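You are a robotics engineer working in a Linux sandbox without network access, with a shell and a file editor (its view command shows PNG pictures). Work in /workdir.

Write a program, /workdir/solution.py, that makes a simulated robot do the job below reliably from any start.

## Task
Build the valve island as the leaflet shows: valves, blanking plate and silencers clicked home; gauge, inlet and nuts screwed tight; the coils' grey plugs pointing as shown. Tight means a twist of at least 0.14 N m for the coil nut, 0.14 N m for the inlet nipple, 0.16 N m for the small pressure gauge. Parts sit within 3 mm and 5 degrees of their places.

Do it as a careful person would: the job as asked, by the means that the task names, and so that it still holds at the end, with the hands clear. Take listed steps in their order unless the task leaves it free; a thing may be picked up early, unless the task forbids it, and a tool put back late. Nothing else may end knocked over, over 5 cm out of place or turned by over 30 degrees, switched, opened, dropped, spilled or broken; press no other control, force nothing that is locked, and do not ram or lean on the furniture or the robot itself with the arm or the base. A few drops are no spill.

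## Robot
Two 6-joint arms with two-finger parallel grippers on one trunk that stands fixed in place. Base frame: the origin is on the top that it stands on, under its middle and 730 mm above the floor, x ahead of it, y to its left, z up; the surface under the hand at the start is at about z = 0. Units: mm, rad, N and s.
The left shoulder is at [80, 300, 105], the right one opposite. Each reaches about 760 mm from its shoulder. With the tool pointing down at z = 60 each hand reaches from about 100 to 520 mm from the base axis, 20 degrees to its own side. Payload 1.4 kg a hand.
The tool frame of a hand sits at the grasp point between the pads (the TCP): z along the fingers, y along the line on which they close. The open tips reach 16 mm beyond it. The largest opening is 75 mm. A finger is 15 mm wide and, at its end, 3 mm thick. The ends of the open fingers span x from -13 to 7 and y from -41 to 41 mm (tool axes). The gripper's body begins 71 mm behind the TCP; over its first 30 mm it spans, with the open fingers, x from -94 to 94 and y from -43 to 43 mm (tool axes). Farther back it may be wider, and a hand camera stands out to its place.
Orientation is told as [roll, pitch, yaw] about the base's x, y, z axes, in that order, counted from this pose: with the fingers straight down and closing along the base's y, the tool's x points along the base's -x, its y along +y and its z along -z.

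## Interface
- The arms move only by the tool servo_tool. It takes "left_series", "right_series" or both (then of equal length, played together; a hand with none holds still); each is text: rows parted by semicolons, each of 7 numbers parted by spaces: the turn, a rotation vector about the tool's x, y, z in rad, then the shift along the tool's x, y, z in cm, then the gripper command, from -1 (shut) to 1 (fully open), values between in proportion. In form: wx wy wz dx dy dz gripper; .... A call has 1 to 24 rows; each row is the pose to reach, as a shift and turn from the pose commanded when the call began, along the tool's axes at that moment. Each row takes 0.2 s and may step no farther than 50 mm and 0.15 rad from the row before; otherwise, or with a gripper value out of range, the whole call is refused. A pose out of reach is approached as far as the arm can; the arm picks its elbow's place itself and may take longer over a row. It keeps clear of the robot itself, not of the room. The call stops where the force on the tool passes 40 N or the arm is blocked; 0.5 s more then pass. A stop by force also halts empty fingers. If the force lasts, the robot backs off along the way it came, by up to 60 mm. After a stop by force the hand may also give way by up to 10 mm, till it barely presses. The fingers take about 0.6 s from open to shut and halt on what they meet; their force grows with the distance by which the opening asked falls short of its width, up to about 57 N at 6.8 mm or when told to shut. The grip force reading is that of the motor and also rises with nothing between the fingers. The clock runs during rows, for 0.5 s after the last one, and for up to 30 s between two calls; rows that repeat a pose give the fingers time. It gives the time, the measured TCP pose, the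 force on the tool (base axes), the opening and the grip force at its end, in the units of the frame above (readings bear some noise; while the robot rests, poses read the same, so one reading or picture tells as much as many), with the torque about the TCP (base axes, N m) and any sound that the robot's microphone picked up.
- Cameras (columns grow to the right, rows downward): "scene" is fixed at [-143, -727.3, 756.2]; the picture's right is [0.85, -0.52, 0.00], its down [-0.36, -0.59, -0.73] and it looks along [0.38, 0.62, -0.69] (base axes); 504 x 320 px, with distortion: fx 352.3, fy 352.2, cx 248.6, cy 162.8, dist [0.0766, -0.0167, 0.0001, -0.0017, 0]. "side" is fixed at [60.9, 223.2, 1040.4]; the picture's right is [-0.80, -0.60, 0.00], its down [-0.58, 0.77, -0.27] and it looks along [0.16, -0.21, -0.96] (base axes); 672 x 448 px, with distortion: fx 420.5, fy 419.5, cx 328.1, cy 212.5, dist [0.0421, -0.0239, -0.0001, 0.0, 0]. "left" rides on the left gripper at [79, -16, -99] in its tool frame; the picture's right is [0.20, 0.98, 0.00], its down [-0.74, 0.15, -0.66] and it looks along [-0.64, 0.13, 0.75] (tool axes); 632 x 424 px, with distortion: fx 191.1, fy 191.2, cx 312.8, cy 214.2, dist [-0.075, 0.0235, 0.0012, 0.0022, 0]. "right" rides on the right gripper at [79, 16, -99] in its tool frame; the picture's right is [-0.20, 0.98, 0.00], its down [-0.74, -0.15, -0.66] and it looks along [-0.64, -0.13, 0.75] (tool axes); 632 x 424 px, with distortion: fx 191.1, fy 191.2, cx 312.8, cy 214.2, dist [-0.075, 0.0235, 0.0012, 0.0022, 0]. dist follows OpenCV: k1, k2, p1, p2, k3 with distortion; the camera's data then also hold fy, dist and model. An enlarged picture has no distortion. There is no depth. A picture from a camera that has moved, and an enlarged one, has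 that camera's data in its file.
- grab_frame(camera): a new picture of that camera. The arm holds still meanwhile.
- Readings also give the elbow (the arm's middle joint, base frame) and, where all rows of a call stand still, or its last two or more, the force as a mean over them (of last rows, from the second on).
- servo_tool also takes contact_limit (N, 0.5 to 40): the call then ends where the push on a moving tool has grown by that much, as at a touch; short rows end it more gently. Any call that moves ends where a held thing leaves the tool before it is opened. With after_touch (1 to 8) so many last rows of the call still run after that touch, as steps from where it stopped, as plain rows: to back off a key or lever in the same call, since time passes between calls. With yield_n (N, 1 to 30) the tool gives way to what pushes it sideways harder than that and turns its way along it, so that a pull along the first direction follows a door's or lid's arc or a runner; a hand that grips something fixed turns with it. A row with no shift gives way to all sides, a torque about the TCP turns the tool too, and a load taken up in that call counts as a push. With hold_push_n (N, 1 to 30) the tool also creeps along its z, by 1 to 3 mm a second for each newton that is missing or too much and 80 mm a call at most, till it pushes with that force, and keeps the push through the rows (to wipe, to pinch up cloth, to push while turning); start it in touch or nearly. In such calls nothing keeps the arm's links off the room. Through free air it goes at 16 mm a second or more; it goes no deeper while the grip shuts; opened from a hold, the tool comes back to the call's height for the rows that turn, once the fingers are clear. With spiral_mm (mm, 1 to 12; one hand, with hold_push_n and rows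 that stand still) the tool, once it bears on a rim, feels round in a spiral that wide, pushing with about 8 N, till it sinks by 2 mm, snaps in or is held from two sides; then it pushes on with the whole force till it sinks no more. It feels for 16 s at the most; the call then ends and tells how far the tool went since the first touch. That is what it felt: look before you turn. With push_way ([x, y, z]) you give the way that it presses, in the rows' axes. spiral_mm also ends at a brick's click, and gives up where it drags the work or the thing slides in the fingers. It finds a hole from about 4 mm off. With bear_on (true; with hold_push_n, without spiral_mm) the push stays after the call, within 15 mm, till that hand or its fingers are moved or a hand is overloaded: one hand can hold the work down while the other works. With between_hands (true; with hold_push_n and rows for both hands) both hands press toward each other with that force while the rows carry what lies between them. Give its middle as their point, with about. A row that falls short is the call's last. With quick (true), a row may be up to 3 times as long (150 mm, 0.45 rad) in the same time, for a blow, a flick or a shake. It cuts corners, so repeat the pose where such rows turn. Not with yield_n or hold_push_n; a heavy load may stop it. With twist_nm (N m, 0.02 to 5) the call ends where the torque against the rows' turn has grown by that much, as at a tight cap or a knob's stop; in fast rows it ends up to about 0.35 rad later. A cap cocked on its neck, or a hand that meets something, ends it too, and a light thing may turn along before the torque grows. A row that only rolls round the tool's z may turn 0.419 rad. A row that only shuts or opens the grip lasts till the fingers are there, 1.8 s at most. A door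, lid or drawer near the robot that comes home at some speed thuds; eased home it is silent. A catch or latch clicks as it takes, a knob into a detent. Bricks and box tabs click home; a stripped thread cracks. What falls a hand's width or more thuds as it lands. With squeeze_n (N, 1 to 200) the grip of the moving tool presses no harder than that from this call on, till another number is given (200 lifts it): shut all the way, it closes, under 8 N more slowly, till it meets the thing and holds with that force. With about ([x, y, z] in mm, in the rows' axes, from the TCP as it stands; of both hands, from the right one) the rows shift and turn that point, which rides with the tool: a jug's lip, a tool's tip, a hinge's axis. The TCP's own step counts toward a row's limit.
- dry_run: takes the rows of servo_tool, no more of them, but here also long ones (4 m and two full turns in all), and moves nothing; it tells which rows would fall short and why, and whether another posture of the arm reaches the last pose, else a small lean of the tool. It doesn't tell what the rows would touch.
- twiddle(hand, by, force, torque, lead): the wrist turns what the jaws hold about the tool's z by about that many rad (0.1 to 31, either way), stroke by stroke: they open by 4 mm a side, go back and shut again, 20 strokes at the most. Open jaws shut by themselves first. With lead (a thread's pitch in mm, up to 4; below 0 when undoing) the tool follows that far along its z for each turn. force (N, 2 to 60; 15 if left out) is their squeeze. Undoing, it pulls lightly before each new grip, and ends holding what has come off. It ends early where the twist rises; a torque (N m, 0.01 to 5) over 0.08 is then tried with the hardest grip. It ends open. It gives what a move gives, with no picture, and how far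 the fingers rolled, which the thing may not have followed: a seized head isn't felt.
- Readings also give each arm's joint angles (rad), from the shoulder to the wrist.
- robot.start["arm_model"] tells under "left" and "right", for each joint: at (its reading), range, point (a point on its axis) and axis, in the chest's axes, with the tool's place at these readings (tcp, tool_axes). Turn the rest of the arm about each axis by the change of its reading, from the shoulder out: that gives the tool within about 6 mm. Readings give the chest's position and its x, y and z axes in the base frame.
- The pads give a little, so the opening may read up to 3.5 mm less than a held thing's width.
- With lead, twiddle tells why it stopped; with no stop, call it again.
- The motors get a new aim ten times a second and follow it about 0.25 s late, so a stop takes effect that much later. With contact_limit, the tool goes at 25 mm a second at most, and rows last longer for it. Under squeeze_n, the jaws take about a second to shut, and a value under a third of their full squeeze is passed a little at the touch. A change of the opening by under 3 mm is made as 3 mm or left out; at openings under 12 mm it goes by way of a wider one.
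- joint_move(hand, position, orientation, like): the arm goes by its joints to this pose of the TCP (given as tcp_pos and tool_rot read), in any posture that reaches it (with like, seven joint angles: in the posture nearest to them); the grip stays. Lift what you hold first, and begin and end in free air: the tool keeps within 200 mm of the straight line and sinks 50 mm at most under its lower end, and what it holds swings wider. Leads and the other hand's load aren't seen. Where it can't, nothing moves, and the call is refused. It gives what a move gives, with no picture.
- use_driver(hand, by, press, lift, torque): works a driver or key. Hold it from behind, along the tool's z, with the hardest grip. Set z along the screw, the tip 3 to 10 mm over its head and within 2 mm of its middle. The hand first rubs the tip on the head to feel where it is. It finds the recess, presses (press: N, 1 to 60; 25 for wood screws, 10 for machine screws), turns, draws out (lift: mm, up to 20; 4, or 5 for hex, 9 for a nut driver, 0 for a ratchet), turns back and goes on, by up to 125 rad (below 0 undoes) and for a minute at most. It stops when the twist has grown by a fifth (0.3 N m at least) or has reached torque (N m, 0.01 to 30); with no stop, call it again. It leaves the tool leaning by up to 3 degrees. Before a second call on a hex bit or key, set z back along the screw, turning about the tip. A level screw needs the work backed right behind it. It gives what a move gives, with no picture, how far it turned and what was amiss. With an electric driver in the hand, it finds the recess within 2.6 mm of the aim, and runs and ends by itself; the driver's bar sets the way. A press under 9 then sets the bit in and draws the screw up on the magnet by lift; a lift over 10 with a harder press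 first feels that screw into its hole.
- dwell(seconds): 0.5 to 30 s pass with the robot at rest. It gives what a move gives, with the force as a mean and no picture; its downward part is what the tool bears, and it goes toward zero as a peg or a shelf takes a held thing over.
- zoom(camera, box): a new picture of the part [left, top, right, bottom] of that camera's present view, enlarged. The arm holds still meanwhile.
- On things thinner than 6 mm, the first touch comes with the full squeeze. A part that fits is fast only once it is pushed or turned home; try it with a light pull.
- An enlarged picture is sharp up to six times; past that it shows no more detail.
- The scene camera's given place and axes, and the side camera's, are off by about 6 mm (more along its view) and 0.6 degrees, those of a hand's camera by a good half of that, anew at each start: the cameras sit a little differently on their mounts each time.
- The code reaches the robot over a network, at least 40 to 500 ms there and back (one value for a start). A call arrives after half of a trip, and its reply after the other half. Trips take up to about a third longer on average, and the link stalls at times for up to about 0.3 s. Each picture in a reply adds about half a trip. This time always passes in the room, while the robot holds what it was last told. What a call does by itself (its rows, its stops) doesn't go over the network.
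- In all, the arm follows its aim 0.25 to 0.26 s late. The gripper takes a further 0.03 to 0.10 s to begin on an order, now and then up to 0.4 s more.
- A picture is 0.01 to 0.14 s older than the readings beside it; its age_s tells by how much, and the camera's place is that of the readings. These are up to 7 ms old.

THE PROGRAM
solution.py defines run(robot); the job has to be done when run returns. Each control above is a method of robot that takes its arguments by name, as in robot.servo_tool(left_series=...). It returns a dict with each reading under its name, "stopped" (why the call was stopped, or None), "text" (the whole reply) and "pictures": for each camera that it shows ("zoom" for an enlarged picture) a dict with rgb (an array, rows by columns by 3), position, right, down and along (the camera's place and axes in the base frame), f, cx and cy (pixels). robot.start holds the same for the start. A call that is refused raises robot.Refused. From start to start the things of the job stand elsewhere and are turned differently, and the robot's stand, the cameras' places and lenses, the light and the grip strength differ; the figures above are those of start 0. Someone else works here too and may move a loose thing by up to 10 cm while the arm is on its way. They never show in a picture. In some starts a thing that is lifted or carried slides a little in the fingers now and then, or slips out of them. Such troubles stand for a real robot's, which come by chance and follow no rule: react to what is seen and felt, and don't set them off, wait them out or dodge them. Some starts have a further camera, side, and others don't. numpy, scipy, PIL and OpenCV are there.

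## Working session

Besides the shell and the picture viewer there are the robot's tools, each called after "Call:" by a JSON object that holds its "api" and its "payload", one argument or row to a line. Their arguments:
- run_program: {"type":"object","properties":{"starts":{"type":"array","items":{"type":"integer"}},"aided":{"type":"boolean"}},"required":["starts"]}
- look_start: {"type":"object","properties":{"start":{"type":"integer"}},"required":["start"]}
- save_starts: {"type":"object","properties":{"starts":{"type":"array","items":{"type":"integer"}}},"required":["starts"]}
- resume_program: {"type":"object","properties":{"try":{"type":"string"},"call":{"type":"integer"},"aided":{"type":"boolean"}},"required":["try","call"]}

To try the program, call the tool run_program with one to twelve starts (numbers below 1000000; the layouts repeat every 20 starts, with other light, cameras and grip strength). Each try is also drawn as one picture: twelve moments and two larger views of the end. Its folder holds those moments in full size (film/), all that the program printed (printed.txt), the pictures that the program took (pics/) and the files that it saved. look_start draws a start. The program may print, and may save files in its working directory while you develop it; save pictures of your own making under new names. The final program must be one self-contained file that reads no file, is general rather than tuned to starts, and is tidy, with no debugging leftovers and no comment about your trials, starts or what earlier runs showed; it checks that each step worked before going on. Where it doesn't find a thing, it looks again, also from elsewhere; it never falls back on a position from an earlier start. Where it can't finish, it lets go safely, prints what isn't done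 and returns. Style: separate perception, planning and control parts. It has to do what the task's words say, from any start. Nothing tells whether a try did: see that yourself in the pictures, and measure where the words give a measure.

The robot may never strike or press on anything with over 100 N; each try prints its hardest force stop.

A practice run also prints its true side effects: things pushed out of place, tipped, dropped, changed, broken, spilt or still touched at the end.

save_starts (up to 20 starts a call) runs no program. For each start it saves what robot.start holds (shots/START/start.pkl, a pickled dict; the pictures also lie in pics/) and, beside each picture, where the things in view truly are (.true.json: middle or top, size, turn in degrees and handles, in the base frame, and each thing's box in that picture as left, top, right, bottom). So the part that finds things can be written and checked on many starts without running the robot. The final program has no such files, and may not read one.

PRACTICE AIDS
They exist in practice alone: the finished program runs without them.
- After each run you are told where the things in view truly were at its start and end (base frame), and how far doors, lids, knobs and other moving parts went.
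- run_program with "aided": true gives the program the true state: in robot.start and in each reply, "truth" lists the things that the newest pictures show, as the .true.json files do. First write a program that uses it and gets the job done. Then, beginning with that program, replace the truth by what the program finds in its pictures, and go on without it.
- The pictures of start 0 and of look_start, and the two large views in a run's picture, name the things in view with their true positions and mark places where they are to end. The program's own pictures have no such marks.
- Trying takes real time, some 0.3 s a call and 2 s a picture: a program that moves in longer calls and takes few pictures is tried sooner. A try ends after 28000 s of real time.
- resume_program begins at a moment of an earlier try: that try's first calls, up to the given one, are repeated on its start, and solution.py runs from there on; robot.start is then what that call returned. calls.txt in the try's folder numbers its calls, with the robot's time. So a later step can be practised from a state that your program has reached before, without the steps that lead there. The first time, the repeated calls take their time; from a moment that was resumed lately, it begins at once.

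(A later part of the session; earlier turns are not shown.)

```bash
cd /workdir && cat src/00_head.py src/25_models.py src/27_kinds.py src/60_arm.py
```

```text
"""Builds the valve island with two soft arms and their hand cameras.

Geometry    poses, solid models of the things, the arms' kinematics
Perception  fits the models to pictures, calibrates the arms, finds the parts
Planning    chooses grasps, regrasps and free paths
Control     moves the arms; picks, sets down, clicks in and screws in
Job         the leaflet's steps, each checked before the next

Lengths are in mm, angles in rad, forces in N.  A pose is a 4 x 4 matrix.
"""
from collections import Counter
from contextlib import suppress
from dataclasses import dataclass, field
from functools import cache, cached_property, lru_cache
from itertools import product

import cv2
import numpy as np
from scipy.spatial import ConvexHull, cKDTree
from scipy.spatial.transform import Rotation
TOP, STUD_TOP = 32.0, 40.0
STATIONS = (-75.0, -33.0, 9.0, 51.0)
GAUGE_PORT, SILENCER_PORT, INLET_PORT = -122.0, 88.0, 124.0
TAG = Mark(rectangle(112.1, 136.1, -32, -14.1), shift(0, 0, TOP), BLUE)


def manifold_shape():
    places = [(x, y) for x in STATIONS for y in (-15, 15)]
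    studs = [lathe(BRASS, (7.95, TOP), (7.95, 38.6), (5.8, STUD_TOP), at=at, sides=16) for at in places]
    ports = [disc(STEEL, size, x, y, TOP) for size, x, y in
             [(11.2, GAUGE_PORT, 0), (14.5, INLET_PORT, 0),
              (6.8, SILENCER_PORT, -21), (6.8, SILENCER_PORT, 21)]]
    return Shape([prism(ALU, rectangle(-145.5, 145.5, -49.5, 49.5), 0.5, 6),
                  prism(ALU, rectangle(-141.55, 141.55, -33.55, 33.55), 6, TOP - 0.2), *studs],
                 [TAG, *ports], 4)


MANIFOLD = manifold_shape()


def board_shape(*fixtures):
    label = Mark(rectangle(-126.5, -115.3, -40.5, 40.5), shift(0, 0, BOARD_TOP), WHITE)
    return Shape([prism(WOOD, rectangle(-129.7, 129.7, -124.7, 124.7), 0, BOARD_TOP), *fixtures],
                 [label], 4)


BOARD_TOP = 9.0
VALVE_BOARD = board_shape(*[lathe(BLACK, (7, BOARD_TOP), (7, 18.5), at=(55, y), sides=12)
                            for y in (-70, 0, 70)])
FITTINGS_BOARD = board_shape(prism(BLACK, rectangle(42.3, 68, -94.7, 94.7), BOARD_TOP, 24.6),
                             *[lathe(BLACK, (5.8, BOARD_TOP), (5.8, 16.5), at=(-55, y), sides=12)
                               for y in (-20, 30, 80)])
LEAFLET = Shape([Solid([(x, y, z) for x, z in ((0, 1), (149, 259), (149, 1)) for y in (-210, 210)],
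                       WHITE)], spacing=6)
TABLE_DEPTH, TABLE_WIDTH = 760.0, 1232.0
TABLE_TOP = Shape([prism(TABLE, rectangle(-TABLE_DEPTH, 0, -TABLE_WIDTH / 2, TABLE_WIDTH / 2), -1, 0)],
                  spacing=15)


def block(x0, x1, y0, y1, height):
    return Shape([prism(BLACK, rectangle(x0, x1, y0, y1), 0, height)], spacing=1000)


POLE = Shape([lathe(BLACK, (100, 0), (100, 900), sides=12)], spacing=1000)
FOOT_PLATE = block(-80, 60, -105, 105, 12)
FOOT_GUARD = block(-100, 80, -145, 145, 65)            # the robot keeps its hands out of this
PARKED_ARM = block(-60, 300, -90, 90, 600)
WALLS = [block(-1100, 300, *sorted([side * (TABLE_WIDTH / 2 - 10), side * 1000]), 900) for side in (1, -1)]


def hexagon(across_flats):
    return ring(across_flats / np.cos(np.pi / 6), 6)


def valve_shape(colour):
    fittings = [lathe(STEEL, (9, 29.8), (9, 37), at=(0, y), sides=16) for y in (-8.9, -21.9)]
    label = Mark(rectangle(-8, 8, 13, 22), shift(0, -28.75, 0) @ turn(X, np.pi / 2), WHITE)
    return Shape([prism(colour, rectangle(-12.1, 12.1, -28.75, 28.75), 0.2, 29.8),
                  lathe(STEEL, (8.9, 29.8), (8.9, 58), at=(0, STEM), sides=16),
                  lathe(STEEL, (7.3, 58), (7.3, 67), at=(0, STEM), sides=16), *fittings],
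                 [label, *[disc(STEEL, 8.8, 0, y, 0.2, down=True) for y in (-15, 15)]])


STEM, VALVE_HEIGHT, COIL_HEIGHT = 14.1, 30.0, 28.0
COIL = Shape([prism(BLACK, rectangle(-11.5, 11.5, -13.45, 13.45), 0.55, 27.45),
              prism(GREY, rectangle(-8.65, 8.65, 13.45, 29.2), 6.55, 25.05),
              lathe(BRASS, (3.9, 25.05), (3.9, 26), at=(0, 22), sides=16)],
             [disc(STEEL, 10, 0, 0, 27.45), disc(STEEL, 10, 0, 0, 0.55, down=True)])
PLATE = Shape([prism(BLACK, rectangle(-12.1, 12.1, -28.7, 28.7), 0.35, 15.65)],
              [disc(STEEL, 8.8, 0, y, 0.35, down=True) for y in (-15, 15)], folds=2)
NUT = Shape([lathe(BRASS, (20.45, 0.2), (20.45, 11.8))],
            [disc(STEEL, 9.6, 0, 0, 11.8), disc(STEEL, 9.6, 0, 0, 0.2, down=True)], folds=1000)
SILENCER = Shape([lathe(BLACK, (5.7, 0.5), (5.7, 11.7), sides=16),
                  lathe(BLACK, (15.3, 11.7), (15.3, 17.5)),
                  lathe(WHITE, (14.85, 17.5), (14.85, 47.4), (10.95, 49.5))], folds=1000)
NIPPLE = Shape([lathe(BRASS, (12.9, 0.2), (12.9, 8.55)), prism(BRASS, hexagon(19.95), 8.55, 21.1),
                lathe(BRASS, (11.3, 21.1), (11.3, 31.9)), lathe(BRASS, (8.8, 31.9), (8.8, 34.8)),
                lathe(BRASS, (11.3, 34.8), (11.3, 40.7), (8.6, 41.8))],
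               [disc(STEEL, 7, 0, 0, 41.8)], folds=6)
NIPPLE_BODY = Shape([Solid(carry(turn(Z, np.pi / 6), solid.corners), BRASS) for solid in NIPPLE.solids])
GAUGE = Shape([lathe(BRASS, (9.1, 0.1), (9.1, 8.5), sides=16), prism(BRASS, hexagon(13.8), 8.5, 14.9),
               lathe(BLACK, (35.9, 14.9), (39.7, 17.1), (39.7, 34.1), (36.1, 35.15), sides=36)],
              [Mark(ring(35.9, 36), shift(0, 0, 35.15), WHITE)], folds=1000)


def finger_solids(gap):
    def level(side, back, front, inner, outer, z):
        return rectangle(back, front, *sorted(side * (gap / 2 + np.array([inner, outer])))), z
    levels = [(-7.7, 4, 0.2, 3.4, 16), (-24.8, 3.9, 0.35, 5.4, -4.7), (-66.8, 4.3, 3.4, 22.8, -48)]
    return [loft(BLACK, level(side, *levels[k]), level(side, *levels[k + 1]))
            for side in (-1, 1) for k in (0, 1)]


def finger_outline(gap):
    """The fingers as their camera sees them: by their outline alone."""
    shape = Shape(finger_solids(gap), spacing=1.0)
    shape.rounded[:] = True
    return shape


def hand_shape(gap, side):
    """Fingers, their roots, the rails, the motor, and the camera on its stalk."""
    def root(sign):
        span = sorted(sign * (gap / 2 + np.array([0, 24])))
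        return prism(BLACK, rectangle(-95, 4, *span), -63, -46)
    lens = np.array([80, -16 * side, -103])
    cube = [lens + 19 * np.array(way) for way in (*np.eye(3), *-np.eye(3))]
    cube += [lens + [0, y, 0] + 16 * way for y in (-12, 12) for way in (X, -X, Z, -Z)]
    stalk = [end + 5 * way for end in (lens, [-20, 0, -112]) for way in (Y, -Y, Z, -Z)]
    return Shape([*finger_solids(gap), root(-1), root(1),
                  prism(BLACK, rectangle(-94, 4, -43, 43), -82, -62),
                  lathe(BLACK, (60, -190), (60, -82), at=(-44, 0), sides=8),
                  Solid(cube, BLACK), Solid(stalk, BLACK)], spacing=9.0)


@lru_cache(20)
def hand_in_view(gap):
    return Shape(hand_shape(gap, 1).solids[:-2], spacing=1000)
# ======================================================================================
# Geometry: the kinds of parts, and where the leaflet puts them
# ======================================================================================

@dataclass(eq=False)
class Kind:
    name: str
    shape: Shape
    colours: tuple                    # the materials that give it away from afar
    ups: list                         # its directions that point up when it rests
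    stands: list                      # those of them in which it may be set down
    slack: float                      # the tilt from which it settles into them by itself
    grips: list                       # (point, closing direction, width)
    twins: list = ()                  # turns that change its looks but little
    flips: list = ()                  # turns, other than about z, that change nothing
    holes: list = ()                  # marks of blind holes that alone tell it from a twin
    body: Shape = None                # what bears on table and pads, if not the shape as it looks

    def __post_init__(self):
        self.body = self.body or self.shape

    @cached_property
    def turns(self):
        """All turns that change nothing."""
        turns = turn(Z, circle_steps(min(self.shape.folds, 24)))
        return np.concatenate([turns, *[turns @ flip for flip in self.flips]])


def half_turns(centre, *axes):
    return [shift(*centre) @ turn(axis, np.pi) @ inverse(shift(*centre)) for axis in axes]


def valve_kind(name, colour):
    grips = [((0, y, 18), X, 24.2) for y in (-12, 0, 12)] + [((0, 0, z), Y, 57.5) for z in (15, 20)]
    return Kind(name, valve_shape(colour), (colour,), [Z, X, -X, Y, -Y], [Z, X, -X], 0.26,
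                [*grips, ((0, STEM, 45), Y, 8.9)], half_turns((0, 0, 15), X, Y, Z))


BLUE_VALVE, RED_VALVE, GREEN_VALVE = (valve_kind(f"{name} valve", colour) for name, colour
                                      in (("blue", BLUE), ("red", RED), ("green", GREEN)))
COIL_KIND = Kind("coil", COIL, (BLACK,), [Z, X, -X, -Z, Y], [Z, X, -X, Y], 0.26,
                 [((0, 0, 14), X, 23), ((0, 0, 19), X, 23), ((0, 7.875, 17), Y, 42.65),
                  ((0, -5, 14), Z, 26.9)],
                 half_turns((0, 0, 14), Y))
PLATE_KIND = Kind("blanking plate", PLATE, (BLACK,), [Z, X, -Z], [Z, X], 0.3,
                  [((0, 0, z), Y, 57.4) for z in (4, 8, 12)] + [((0, y, 9), X, 24.2) for y in (-12, 0, 12)]
                  + [((0, 0, 8), Z, 15.3)], half_turns((0, 0, 8), Y), holes=PLATE.marks)
NUT_KIND = Kind("coil nut", NUT, (BRASS,), [Z, X], [Z], 0.4, [((0, 0, 7), Y, 20.45), ((0, 0, 6), Z, 11.6)],
                flips=half_turns((0, 0, 6), X))
SILENCER_KIND = Kind("silencer", SILENCER, (WHITE,), [X], [X], 0.0,
                     [*[((0, 0, z), Y, 14.85) for z in (30, 39, 22, 15, 45)], ((0, 0, 25), Z, 49)])
NIPPLE_KIND = Kind("inlet nipple", NIPPLE, (BRASS,), [X, Z], [Z, X], 0.0,
                   [*[((0, 0, 29), way, 11.3) for way in turn(Z, circle_steps(24)[:4])[:, :3, 0]],
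                    ((0, 0, 37), Y, 11.3), ((0, 0, 15), X, 19.95), ((0, 0, 15), Y, 22.4),
                    ((0, 0, 21), Z, 41.6), ((3, 0, 21), Z, 41.6)],
                   [*half_turns((0, 0, 17), X), turn(Z, np.pi / 6)], body=NIPPLE_BODY)
GAUGE_LEANING = unit([0.73, 0, 0.68])
GAUGE_KIND = Kind("gauge", GAUGE, (WHITE, BLACK), [Z, GAUGE_LEANING, X, -Z], [GAUGE_LEANING, X], 0.13,
                  [((0, 0, 26), Y, 39.7), ((0, 0, 17.6), Z, 35.05)])


@dataclass(eq=False)
class Seat:
    """Where a part belongs, in the manifold's frame, and how it gets there."""

    kind: Kind
    at: tuple
    way: str                          # "screw", "click" or "slide"
    travel: float                     # from the first touch to home
    lean: float                       # the most by which the tool may lean from the part's axis
    torque: float = 0.0               # N m that count as tight
    wrench: tuple = None              # the TCP's height on the part, and the width, for tightening

    @property
    def centred(self):
        return shift(*self.at)


# The leaflet's steps, in its order.  Stems and grey plugs point away from the blue tag.
VALVE_STATIONS = [STATIONS[index] for index in (0, 1, 3)]
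SEATS = [
    Seat(GAUGE_KIND, (GAUGE_PORT, 0, TOP - 7.5), "screw", 7.5, 0.0, 0.16, (35, 39.7)),
    Seat(NIPPLE_KIND, (INLET_PORT, 0, TOP - 8), "screw", 8, 0.0, 0.14, (27.5, 23)),
    *[Seat(SILENCER_KIND, (SILENCER_PORT, y, TOP - 11.7), "click", 11.2, 0.95) for y in (21, -21)],
    Seat(BLUE_VALVE, (STATIONS[0], 0, TOP), "click", 8, 0.3),
    Seat(RED_VALVE, (STATIONS[1], 0, TOP), "click", 8, 0.3),
    Seat(PLATE_KIND, (STATIONS[2], 0, TOP), "click", 8, 0.3),
    Seat(GREEN_VALVE, (STATIONS[3], 0, TOP), "click", 8, 0.3),
    *[Seat(COIL_KIND, (x, STEM, TOP + VALVE_HEIGHT), "slide", 37, 0.45) for x in VALVE_STATIONS],
    *[Seat(NUT_KIND, (x, STEM, TOP + VALVE_HEIGHT + COIL_HEIGHT), "screw", 9, 0.0, 0.14, (20.5, 20.45))
      for x in VALVE_STATIONS],
]
NEEDED = Counter(seat.kind for seat in SEATS)


def seats_of(kind):
    return [seat for seat in SEATS if seat.kind is kind]


@dataclass(eq=False)
class Thing:
    """A shape at a pose.  Parts have a kind; they are loose, held or fitted."""

    shape: Shape
    place: np.ndarray
    kind: Kind = None
    state: str = "loose"
    seat: Seat = None
    confirmed: bool = False           # close views have told it from its look-alike turns

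    @property
    def centre(self):
        return carry(self.place, self.shape.centre)

    def __iter__(self):
        return iter((self.shape, self.place))
# ======================================================================================
# Control: one arm
# ======================================================================================

OPEN = 75.0
STIFFNESS = np.array([80, 80, 80, 10, 10, 10]) * 1e3   # of each joint, N mm / rad
FRICTION = np.array([4, 10, 8, 6, 6, 7]) * 1e-3        # by which each joint trails its aim


def camera_pose(data):
    left, _, right = np.linalg.svd(np.array([data["right"], data["down"], data["along"]]).T)
    return pose(left @ right, data["position"])


class Setback(Exception):
    """A step went wrong; the job takes it up again from how things stand."""


class Stuck(Exception):
    """The job can't go on."""


class Lost(Setback):
    """A part, or the manifold, is not where it was thought to be."""

    def __init__(self, thing):
        super().__init__(f"the {thing.kind.name if thing.kind else 'manifold'} is not where it was")
        self.thing = thing


class Arm:
    """Joint values are as the motors read them; poses are true ones, as far as calibrated."""

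    def __init__(self, robot, hand):
        self.robot, self.hand = robot, hand
        self.side = 1 if hand == "left" else -1
        self.base = self.foot = np.array([60.0, 300.0 * self.side, 0.0])
        self.note(robot.start)
        self.start_rates = jacobian(self.base, self.joints)[:3]
        self.aim, self.opening = self.joints.copy(), OPEN
        self.lens = robot.start["pictures"][hand]
        self.given_mount = inverse(forward(self.base, self.joints)) @ camera_pose(self.lens)
        self.mount, self.errors = self.given_mount, np.zeros(6)
        self.gains = white_balance([self.lens["rgb"]])
        self.parking, self.heard = folded(0.2 * self.side), ""
        self.mishaps = []                 # postures in which the present step has gone wrong

    def note(self, reply):
        def reading(name):
            return np.array(reply[f"{self.hand}_{name}"], float)
        rotation = Rotation.from_euler("xyz", reading("tool_rot")).as_matrix()
        self.joints = backward(self.base, pose(rotation, reading("tcp_pos")) @ TOOL_DOWN)
        self.gap, self.moment = float(reading("finger_gap")), reading("moment")
        self.reply = reply
        return reply

    @property
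    def tool(self):
        return self.tool_at(self.joints)

    def tool_at(self, joints):
        return forward(self.foot, joints + self.errors)

    def joints_for(self, tools):
        return backward(self.foot, tools) - self.errors

    def play(self, rows, **options):
        """Sends joint aims, one for each fifth of a second."""
        rows = np.clip(rows, JOINT_LOW, JOINT_HIGH)
        for first in range(0, len(rows), 24):
            part = rows[first:first + 24]
            steps = between(forward(self.foot, self.aim), forward(self.foot, part))
            grip = np.full(len(part), self.opening / OPEN * 2 - 1)
            text = "; ".join(" ".join(f"{number:.5f}" for number in row)
                             for row in np.c_[steps[:, 3:], steps[:, :3] / 10, grip])
            try:
                reply = self.note(self.robot.servo_tool(**{f"{self.hand}_series": text}, **options))
            except self.robot.Refused as refusal:
                raise Setback(f"a move was refused: {refusal}") from refusal
            self.heard += reply["text"]
            if "out of reach" in reply["text"]:
                reply["stopped"] = "out of reach"
            if reply["stopped"]:
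                self.take_up()
                break
            self.aim = part[-1].copy()
        return reply

    def anchor(self):
        """Tells the robot the aim as a whole; rows only tell its changes, and their errors add up."""
        tool = forward(self.base, self.aim) @ TOOL_DOWN
        with suppress(self.robot.Refused):
            self.note(self.robot.joint_move(
                hand=self.hand, position=tool[:3, 3].tolist(),
                orientation=Rotation.from_matrix(tool[:3, :3]).as_euler("xyz").tolist(),
                like=[float(angle) for angle in self.reply[f"{self.hand}_joint angles"]]))

    def take_up(self):
        """Makes the pose that the arm has reached its aim."""
        self.aim = self.joints.clip(JOINT_LOW, JOINT_HIGH)
        self.anchor()

    def follow(self, path, pace=35.0, hold=1, **options):
        """Goes along a dense path of joints at `pace` mm a row, easing in and out."""
        path = np.vstack([self.aim, path])
        if not np.isfinite(path).all():
            raise Setback("a pose is out of reach")
        tools = forward(self.foot, path)
        steps = between(tools[:-1], tools[1:])
        cost = np.maximum(norm(steps[:, :3]) / pace, norm(steps[:, 3:]) / min(0.135, pace / 120))
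        marks = np.r_[0, np.cumsum(cost + 1e-9)]
        count = int(np.ceil(marks[-1] + 1.5))
        speeds = np.minimum(1, np.minimum(np.arange(1, count + 1) / 2, np.arange(count, 0, -1) / 3))
        rows = np.array([np.interp(speeds.cumsum() / speeds.sum() * marks[-1], marks, column)
                         for column in path.T]).T
        return self.play(np.vstack([rows] + [rows[-1]] * hold), **options)

    def swing(self, joints, **options):
        return self.follow(np.linspace(self.aim, joints, 30), **options)

    def lead_for(self, joints, force=(0, 0, 0), torque=(0, 0, 0), point=None):
        """How far the aim has to lead these joints for a force at a point, and a torque (N mm)."""
        lever = np.zeros(3) if point is None else point - self.tool_at(joints)[:3, 3]
        load = np.r_[force, np.cross(lever, force) + torque]
        return jacobian(self.foot, joints + self.errors).T @ load / STIFFNESS

    def trace(self, tools, pace=12.0, lead=0.0, **options):
        """Goes through tool poses from where the arm is, with each joint led by its friction."""
        path = np.vstack([self.joints, self.joints_for(tools)])
        reached = np.isfinite(path).all(1)
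        if not reached[1:].any():
            raise Setback("a pose is out of reach")
        path, lead = path[reached], np.broadcast_to(lead, (len(tools), 6))[reached[1:]]
        recent = path[1:] - path[np.maximum(np.arange(1, len(path)) - 4, 0)]
        return self.follow(path[1:] + FRICTION * np.tanh(recent / 0.0015) + lead, pace, **options)

    def glide(self, tool, pace=12.0, **options):
        start = self.tool
        return self.trace(start @ as_pose(np.linspace(0, 1, 13)[1:, None] * between(start, tool)), pace, **options)

    def rise(self, height):
        return self.glide(moved(self.tool, height * Z))

    def relax(self):
        """Takes the aim back to where the arm is, so that it presses on nothing."""
        return self.swing(self.joints.copy(), pace=10.0)

    def set_opening(self, opening, **options):
        self.opening = float(np.clip(opening, 0, OPEN))
        return self.play([self.aim] * 2, **options)

    def shoot(self, point=None, span=60.0, box=None):
        """A picture of `span` mm to each side of a point, or of a box of the camera's view."""
        camera = self.tool @ self.mount
        width, height = self.lens["rgb"].shape[1::-1]
        if box is None:
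            local = carry(inverse(camera), point)
            slope = local[:2] / max(local[2], 20)
            bend = 1 + np.polyval([self.lens["dist"][1], self.lens["dist"][0], 0], min(slope @ slope, 2))
            middle = slope * bend * self.lens["f"] + [self.lens["cx"], self.lens["cy"]]
            half = np.clip(span * self.lens["f"] * norm(local) / max(local[2], 20) ** 2, 36, 200)
            half = np.array([1.5, 1]) * 2 * round(half / 2)
            middle = np.rint(middle).clip(half, [width, height] - half)
            box = (*(middle - half), *(middle + half))
        data = self.robot.zoom(camera=self.hand, box=[int(edge) for edge in box])["pictures"]["zoom"]
        picture = Picture(data, camera, self.gains, self, self.joints.copy())
        picture.in_front = [(hand_in_view(round(self.gap, 1)), inverse(self.mount))]
        return picture
```

```bash
cd /workdir && cat src/50_space.py src/57_berth.py
```

```text
# ======================================================================================
# Planning: free space, paths and viewpoints
# ======================================================================================

class Relief:
    """The heights of what stands on the table, for asking how clear of it points are."""

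    CELL, CORNER, SIZE = 1.5, np.array([-150.0, -780.0]), (620, 1040)
    RADII = (0, 1.5, 3, 4.5, 7.5, 12, 21, 45)

    def __init__(self, things):
        heights = np.zeros(self.SIZE, np.float32)
        for shape, place in things:
            for solid in shape.solids:
                self.raise_to(heights, solid, place)
        self.layers = [heights]
        for inner, outer in zip(self.RADII, self.RADII[1:]):
            width = 2 * round((outer - inner) / self.CELL) + 1
            brush = cv2.getStructuringElement(cv2.MORPH_ELLIPSE, (width, width))
            self.layers.append(cv2.dilate(self.layers[-1], brush))
        self.layers = np.array(self.layers).reshape(len(self.RADII), -1)

    def cells(self, points):
        return np.rint((points[..., :2] - self.CORNER) / self.CELL).astype(np.int32).clip(
            0, np.array(self.SIZE) - 1)

    def raise_to(self, heights, solid, place):
        cells = self.cells(carry(place, solid.corners))
        (x0, y0), (x1, y1) = cells.min(0), cells.max(0) + 1
        grid = np.moveaxis(np.mgrid[x0:x1, y0:y1], 0, -1) * self.CELL + self.CORNER
        top, bottom = np.full(grid.shape[:2], np.inf), np.full(grid.shape[:2], -np.inf)
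        for *normal, offset in solid.planes @ inverse(place):
            level = (0.5 * np.hypot(*normal[:2]) - offset - grid @ normal[:2]) / (normal[2] or 1e-9)
            top, bottom = (np.minimum(top, level), bottom) if normal[2] >= 0 else (top, np.maximum(bottom, level))
        patch = heights[x0:x1, y0:y1]
        patch[:] = np.where(top >= bottom, np.maximum(patch, top), patch)

    def height(self, points, layer=0):
        cells = self.cells(points)
        return self.layers[layer][cells[..., 0] * self.SIZE[1] + cells[..., 1]]

    def hides(self, points, sights):
        """Whether something stands in the way from the points along these directions."""
        rays = points[..., None, :] + np.arange(4, 160, 8)[:, None] * sights[..., None, :]
        return (rays[..., 2] < self.height(rays)).any(-1)

    def clearance(self, points):
        """The least clearance within each set of points, up to 21 mm; below 0 when inside."""
        cells = self.cells(points)
        index = cells[..., 0] * self.SIZE[1] + cells[..., 1]
        over = [(points[..., 2] - layer[index]).min(-1) for layer in self.layers[:-1]]
        sideways = [np.maximum(gap, radius) for gap, radius in zip(over[1:], self.RADII)]
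        return np.min([over[0], *sideways], 0).clip(None, self.RADII[-2])


@cache
def hand_points(gap, side):
    """Points on the fingers' ends, on the rest of the hand, and the hand's corners."""
    shape = hand_shape(gap, side)
    ends = np.r_[Shape(finger_solids(gap), spacing=4.0).points, shape.corners]
    rest = np.r_[shape.points, shape.corners, shape.surface(120)[0]]
    return ends[ends[:, 2] > -14], rest[rest[:, 2] <= -14], shape.corners


def distance_to_rod(points, start, end):
    span, points = (end - start)[..., None, :], points - start[..., None, :]
    share = ((points * span).sum(-1) / (span * span).sum(-1)).clip(0, 1)
    return norm(points - share[..., None] * span).min(-1)


def limb_points(frames):
    """The knuckle, its motor, the wrist, the elbow, and the middles of forearm and upper arm."""
    shoulder, elbow, wrist, knuckle = (frame[..., :3, 3] for frame in frames[:4])
    return np.stack([knuckle, knuckle - 60 * frames[3][..., :3, 0], wrist, elbow,
                     (wrist + elbow) / 2, (shoulder + elbow) / 2], -2)


def clear_of_itself(arm, joints, corners):
    """Whether the robot, going by its own readings, finds the hand off its arm and off the pole."""
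    frames = link_frames(arm.base, joints)
    shoulder, elbow, _, knuckle = (frame[..., :3, 3] for frame in frames[:4])
    hand = carry(frames[-1], corners)
    return ((((knuckle - arm.base) * frames[0][..., :3, 0]).sum(-1) > 70)
            & (distance_to_rod(limb_points(frames)[..., :3, :], shoulder, elbow) > 145)
            & (distance_to_rod(hand, shoulder, elbow) > 60)
            & (distance_to_rod(hand, arm.base, shoulder) > 85)
            & (norm(hand[..., :2]).min(-1) > 62))


def room_for(arm, joints, gap, relief, load=None):
    """The clearance of the fingers' ends, and of the rest of the arm with the load's points."""
    ends, rest, corners = hand_points(int(np.ceil(gap)), arm.side)
    frames = link_frames(arm.foot, joints + arm.errors)
    limbs = limb_points(frames)
    free = ((limbs[..., 2] - relief.height(limbs, -1)).min(-1) > 50) & clear_of_itself(arm, joints, corners)
    rest = relief.clearance(carry(frames[-1], rest if load is None else np.r_[rest, load]))
    return relief.clearance(carry(frames[-1], ends)), np.where(free, rest, np.minimum(rest, -10))


def folded(heading):
    """A posture with the hand high and near the arm's foot."""
    return np.array([heading, -0.3, 1.6, 1.45, 0.0, 0.0])


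def postures_over(arm, tool, least):
    """Joints for ever higher poses over the tool's; upright, or leaning outward to reach farther."""
    across = unit(np.cross(tool[:3, 3] - arm.foot, Z))
    rises, leans = grid_of(least + np.array([0, 10, 20, 35, 50, 70]), [0, 0.08, 0.16, 0.25, 0.4]).reshape(-1, 2).T
    tools = pose(position=tool[:3, 3] + rises[:, None] * Z) @ turn(across, leans) @ pose(tool[:3, :3])
    joints = arm.joints_for(tools)
    return joints[joint_margin(joints) > 0.02]


def hover_over(arm, tool, relief, least, room, load=None):
    """The lowest posture over the tool's pose that has this much room, or else the roomiest."""
    joints = postures_over(arm, tool, least)
    if len(joints):
        return joints[np.minimum(np.minimum(*room_for(arm, joints, arm.opening, relief, load)), room).argmax()]
    return None


def tour(postures, start):
    """The postures' indices in an order that keeps the ways short."""
    left, order = list(range(len(postures))), []
    while left:
        order.append(left.pop(norm(postures[left] - start).argmin()))
        start = postures[order[-1]]
    return order


def spread_out(points, count, first=0):
    """The indices of points that lie far from each other."""
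    chosen, distances = [first], norm(points - points[first])
    while len(chosen) < min(count, len(points)):
        chosen.append(distances.argmax())
        distances = np.minimum(distances, norm(points - points[chosen[-1]]))
    return chosen


def way_lengths(path):
    return np.r_[0, np.cumsum(np.abs(np.diff(path, axis=0)) @ [400, 400, 400, 240, 170, 100])]


class Route:
    """Plans the joints from an arm's aim to a goal."""

    def __init__(self, arm, goal, relief, load=None):
        self.arm, self.goal, self.relief, self.load = arm, goal, relief, load
        self.at_start, self.at_goal = self.room(np.array([arm.aim, goal]))

    def room(self, joints):
        return np.minimum(*room_for(self.arm, joints, self.arm.gap, self.relief, self.load))

    def room_needed(self, path):
        """20 mm, but less near the ends."""
        gone = way_lengths(path)
        return np.minimum(self.at_start + gone / 10, self.at_goal + (gone[-1] - gone) / 10).clip(None, 21) - 1

    @staticmethod
    def detours(joints):
        raised, fold = np.array([0, -0.55, -0.15, 0, 0, 0]), (folded(joints[0]) - joints) * [1, 1, 1, 1, 1, 0]
        return joints + np.array([0 * raised, raised / 4, raised / 2, fold / 2, raised, fold])

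    def by_way_of(self, vias):
        corners = [self.arm.aim, *np.clip(vias, JOINT_LOW + 0.03, JOINT_HIGH - 0.03), self.goal]
        path = np.concatenate([np.linspace(a, b, 2 + int(np.abs(b - a).max() / 0.04))
                               for a, b in zip(corners, corners[1:])])
        lack = (self.room_needed(path) - self.room(path)).clip(0)
        return lack.max() + lack.mean(), vias, path

    def lowered(self, path):
        """The path, as low as there is room for, so that a load that slips doesn't fall far."""
        tools, gone = self.arm.tool_at(path), way_lengths(path)
        depths, going = np.zeros(len(path)), np.arange(1, len(path) - 1)
        while len(going):
            joints = self.arm.joints_for(moved(tools[going], -(depths[going, None] + 8) * Z))
            fine = joint_margin(joints) > 0.03
            fine[fine] = self.room(joints[fine]) >= 20
            going = going[fine]
            depths[going] += 8
        depths = (depths + 1.5 * np.abs(gone[:, None] - gone)).min(1)
        joints = self.arm.joints_for(moved(tools, -depths[:, None] * Z))
        return np.where(depths[:, None] > 0, joints, path)

    def plan(self):
        """The path, by way of two higher postures where needed; None if there is none."""
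        pairs, best = sorted(np.ndindex(6, 6), key=sum), (np.inf, None, None)
        for count in range(300):
            if count < len(pairs):
                vias = np.array([self.detours(self.arm.aim)[pairs[count][0]],
                                 self.detours(self.goal)[pairs[count][1]]])
            else:
                vias = best[1] + RANDOM.normal(size=(2, 6)) * RANDOM.random((2, 1)) * [0.3, 0.2, 0.3, 0.3, 0.3, 1]
            best = min(best, self.by_way_of(vias), key=lambda way: way[0])
            if best[0] <= count / 30:
                return best[2] if self.load is None else self.lowered(best[2])
        return None


def viewpoints(arm, target, distance, relief, slants=(0.3, 0.6, 0.9), load=None):
    """Clear postures whose camera sees the target past the fingers, and the lines of sight."""
    sights = np.array([turn(Z, bearing)[:3, :3] @ [np.sin(slant), 0, np.cos(slant)]
                       for slant in slants for bearing in circle_steps(12)])
    looking = np.array([aligning(Z, -sight) for sight in sights])
    looking[:, :3, 3] = target + distance * sights
    cameras = (looking[:, None, None] @ turn(Z, circle_steps(16))[:, None]
               @ turn(X, [-0.2, -0.55]))
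    joints = arm.joints_for(cameras.reshape(-1, 4, 4) @ inverse(arm.mount))
    sights = np.repeat(sights, 32, 0)
    fine = joint_margin(joints) > 0.1
    joints, sights = joints[fine], sights[fine]
    fine = tilt_of(arm.tool_at(joints) @ TOOL_DOWN) < 1.15
    joints, sights = joints[fine], sights[fine]
    fine = np.minimum(*room_for(arm, joints, arm.gap, relief, load)) >= 20
    return joints[fine], sights[fine]
# ======================================================================================
# Planning: where the manifold should stand, and how to slide it there
# ======================================================================================

SLIDING_GRASPS = (shift(0, 0, TOP + 2) @ turn(Y, np.pi + np.array([0, 0.2, -0.2, 0.4, -0.4]))[:, None]
                  @ turn(Z, [0, np.pi])).reshape(-1, 4, 4)
MANIFOLD_WIDTH, FLANGE = 67.0, MANIFOLD.corners.max(0)[:2]


@dataclass
class Slide:
    arm: object
    grasp: np.ndarray
    path: np.ndarray                  # the manifold's poses
    blockers: list                    # loose parts that have to go first

    @property
    def swept(self):
        return carry(self.path[::3], [[x, 0, 0] for x in (-110, -40, 40, 110)]).reshape(-1, 3)


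def berth_costs(places, scene, arms):
    """By how many mm the seats still to be filled lie out of easy reach, at these poses."""
    costs = np.zeros(len(places))
    for kind, far in ((NUT_KIND, 360), (COIL_KIND, 400), (NIPPLE_KIND, 410), (GAUGE_KIND, 410)):
        seats = [seat.at for seat in scene.empty_seats() if seat.kind is kind]
        if seats:
            parts = np.mean([part.centre for part in scene.loose(kind)] or [np.zeros(3)], 0)
            seats = carry(places, seats)[..., :2]
            out = norm(seats - min(arms, key=lambda arm: norm(arm.foot - parts)).foot[:2])
            costs += ((out - far).clip(0) + (230 - out).clip(0) + (155 - norm(seats)).clip(0)).max(1)
    return costs


def can_finish(scene, place, reliefs):
    """Whether each empty seat can be reached with a grasp that the table allows, at this pose."""
    island = [(MANIFOLD, place)]
    for seat in SEATS:
        if seat in scene.empty_seats():
            planner = Planner(scene, seat.kind, reliefs([scene.manifold, *scene.parts], island))
            planner.add_seat(seat, place)
            if not np.isfinite([costs[holds_of(seat.kind)[0]] for costs in planner.costs.values()]).any():
                return False
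        island.append((seat.kind.shape, place @ seat.centred))
    return True


def in_the_way(part, path):
    gaps = (np.abs(carry(inverse(path) @ part.place, part.shape.outline)[..., :2]) - FLANGE).max(2).min(1)
    return gaps[1:].min() < min(gaps[0] - 0.5, 5) or gaps[-1] < 12


def plan_slide(scene, reliefs, unmovable):
    """The slide that gains most for its trouble, if any."""
    start, arms = levelled(scene.manifold.place), list(reliefs())
    x, y, yaw = *start[:2, 3], yaw_of(start)
    changes = grid_of(np.arange(200, 321, 15) - x, np.arange(-110, 61, 15) - y, np.arange(-1.6, 1.61, 0.16))
    changes = changes.reshape(-1, 3)
    now = berth_costs(start[None], scene, arms)[0] + 200 * (not can_finish(scene, start, reliefs))
    gains = now - berth_costs(on_table(*(changes + [x, y, yaw]).T), scene, arms) - norm(changes * [1, 1, 100]) / 12
    rim, share = MANIFOLD.points[MANIFOLD.points[:, 2] < 1], np.linspace(0, 1, 16)[:, None]
    ground, options = Relief(scene.obstacles([scene.manifold, *scene.parts])), []
    for index, early in product(np.flatnonzero(gains > 8), (1, 2.5, 0.4)):
        path = on_table(*([x, y, yaw] + changes[index] * share ** [1, 1, early]).T)
        rims = carry(path, rim)
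        if max(ground.height(rims[first:], layer).max() for first, layer in ((1, 0), (3, 3), (-1, 5))) < 0.5:
            blockers = [part for part in scene.having("loose") if in_the_way(part, path)]
            gain = gains[index] - 15 * len(blockers) - abs(early - 1)
            if gain > 8 and not set(blockers) & unmovable:
                options.append((gain, path, blockers))
    for _, path, blockers in sorted(options, key=lambda option: -option[0])[:60]:
        tools = (path[::3, None] @ SLIDING_GRASPS).reshape(-1, 4, 4)
        strains = {arm: strain(arm, tools, np.full(len(tools), MANIFOLD_WIDTH), relief).reshape(6, -1).max(0)
                   + np.pi - tilt_of(SLIDING_GRASPS)
                   for arm, relief in reliefs([scene.manifold, *blockers]).items()}
        arm = min(strains, key=lambda arm: strains[arm].min())
        if np.isfinite(strains[arm].min()) and can_finish(scene, path[-1], reliefs):
            return Slide(arm, SLIDING_GRASPS[strains[arm].argmin()], path, blockers)
    return None
```

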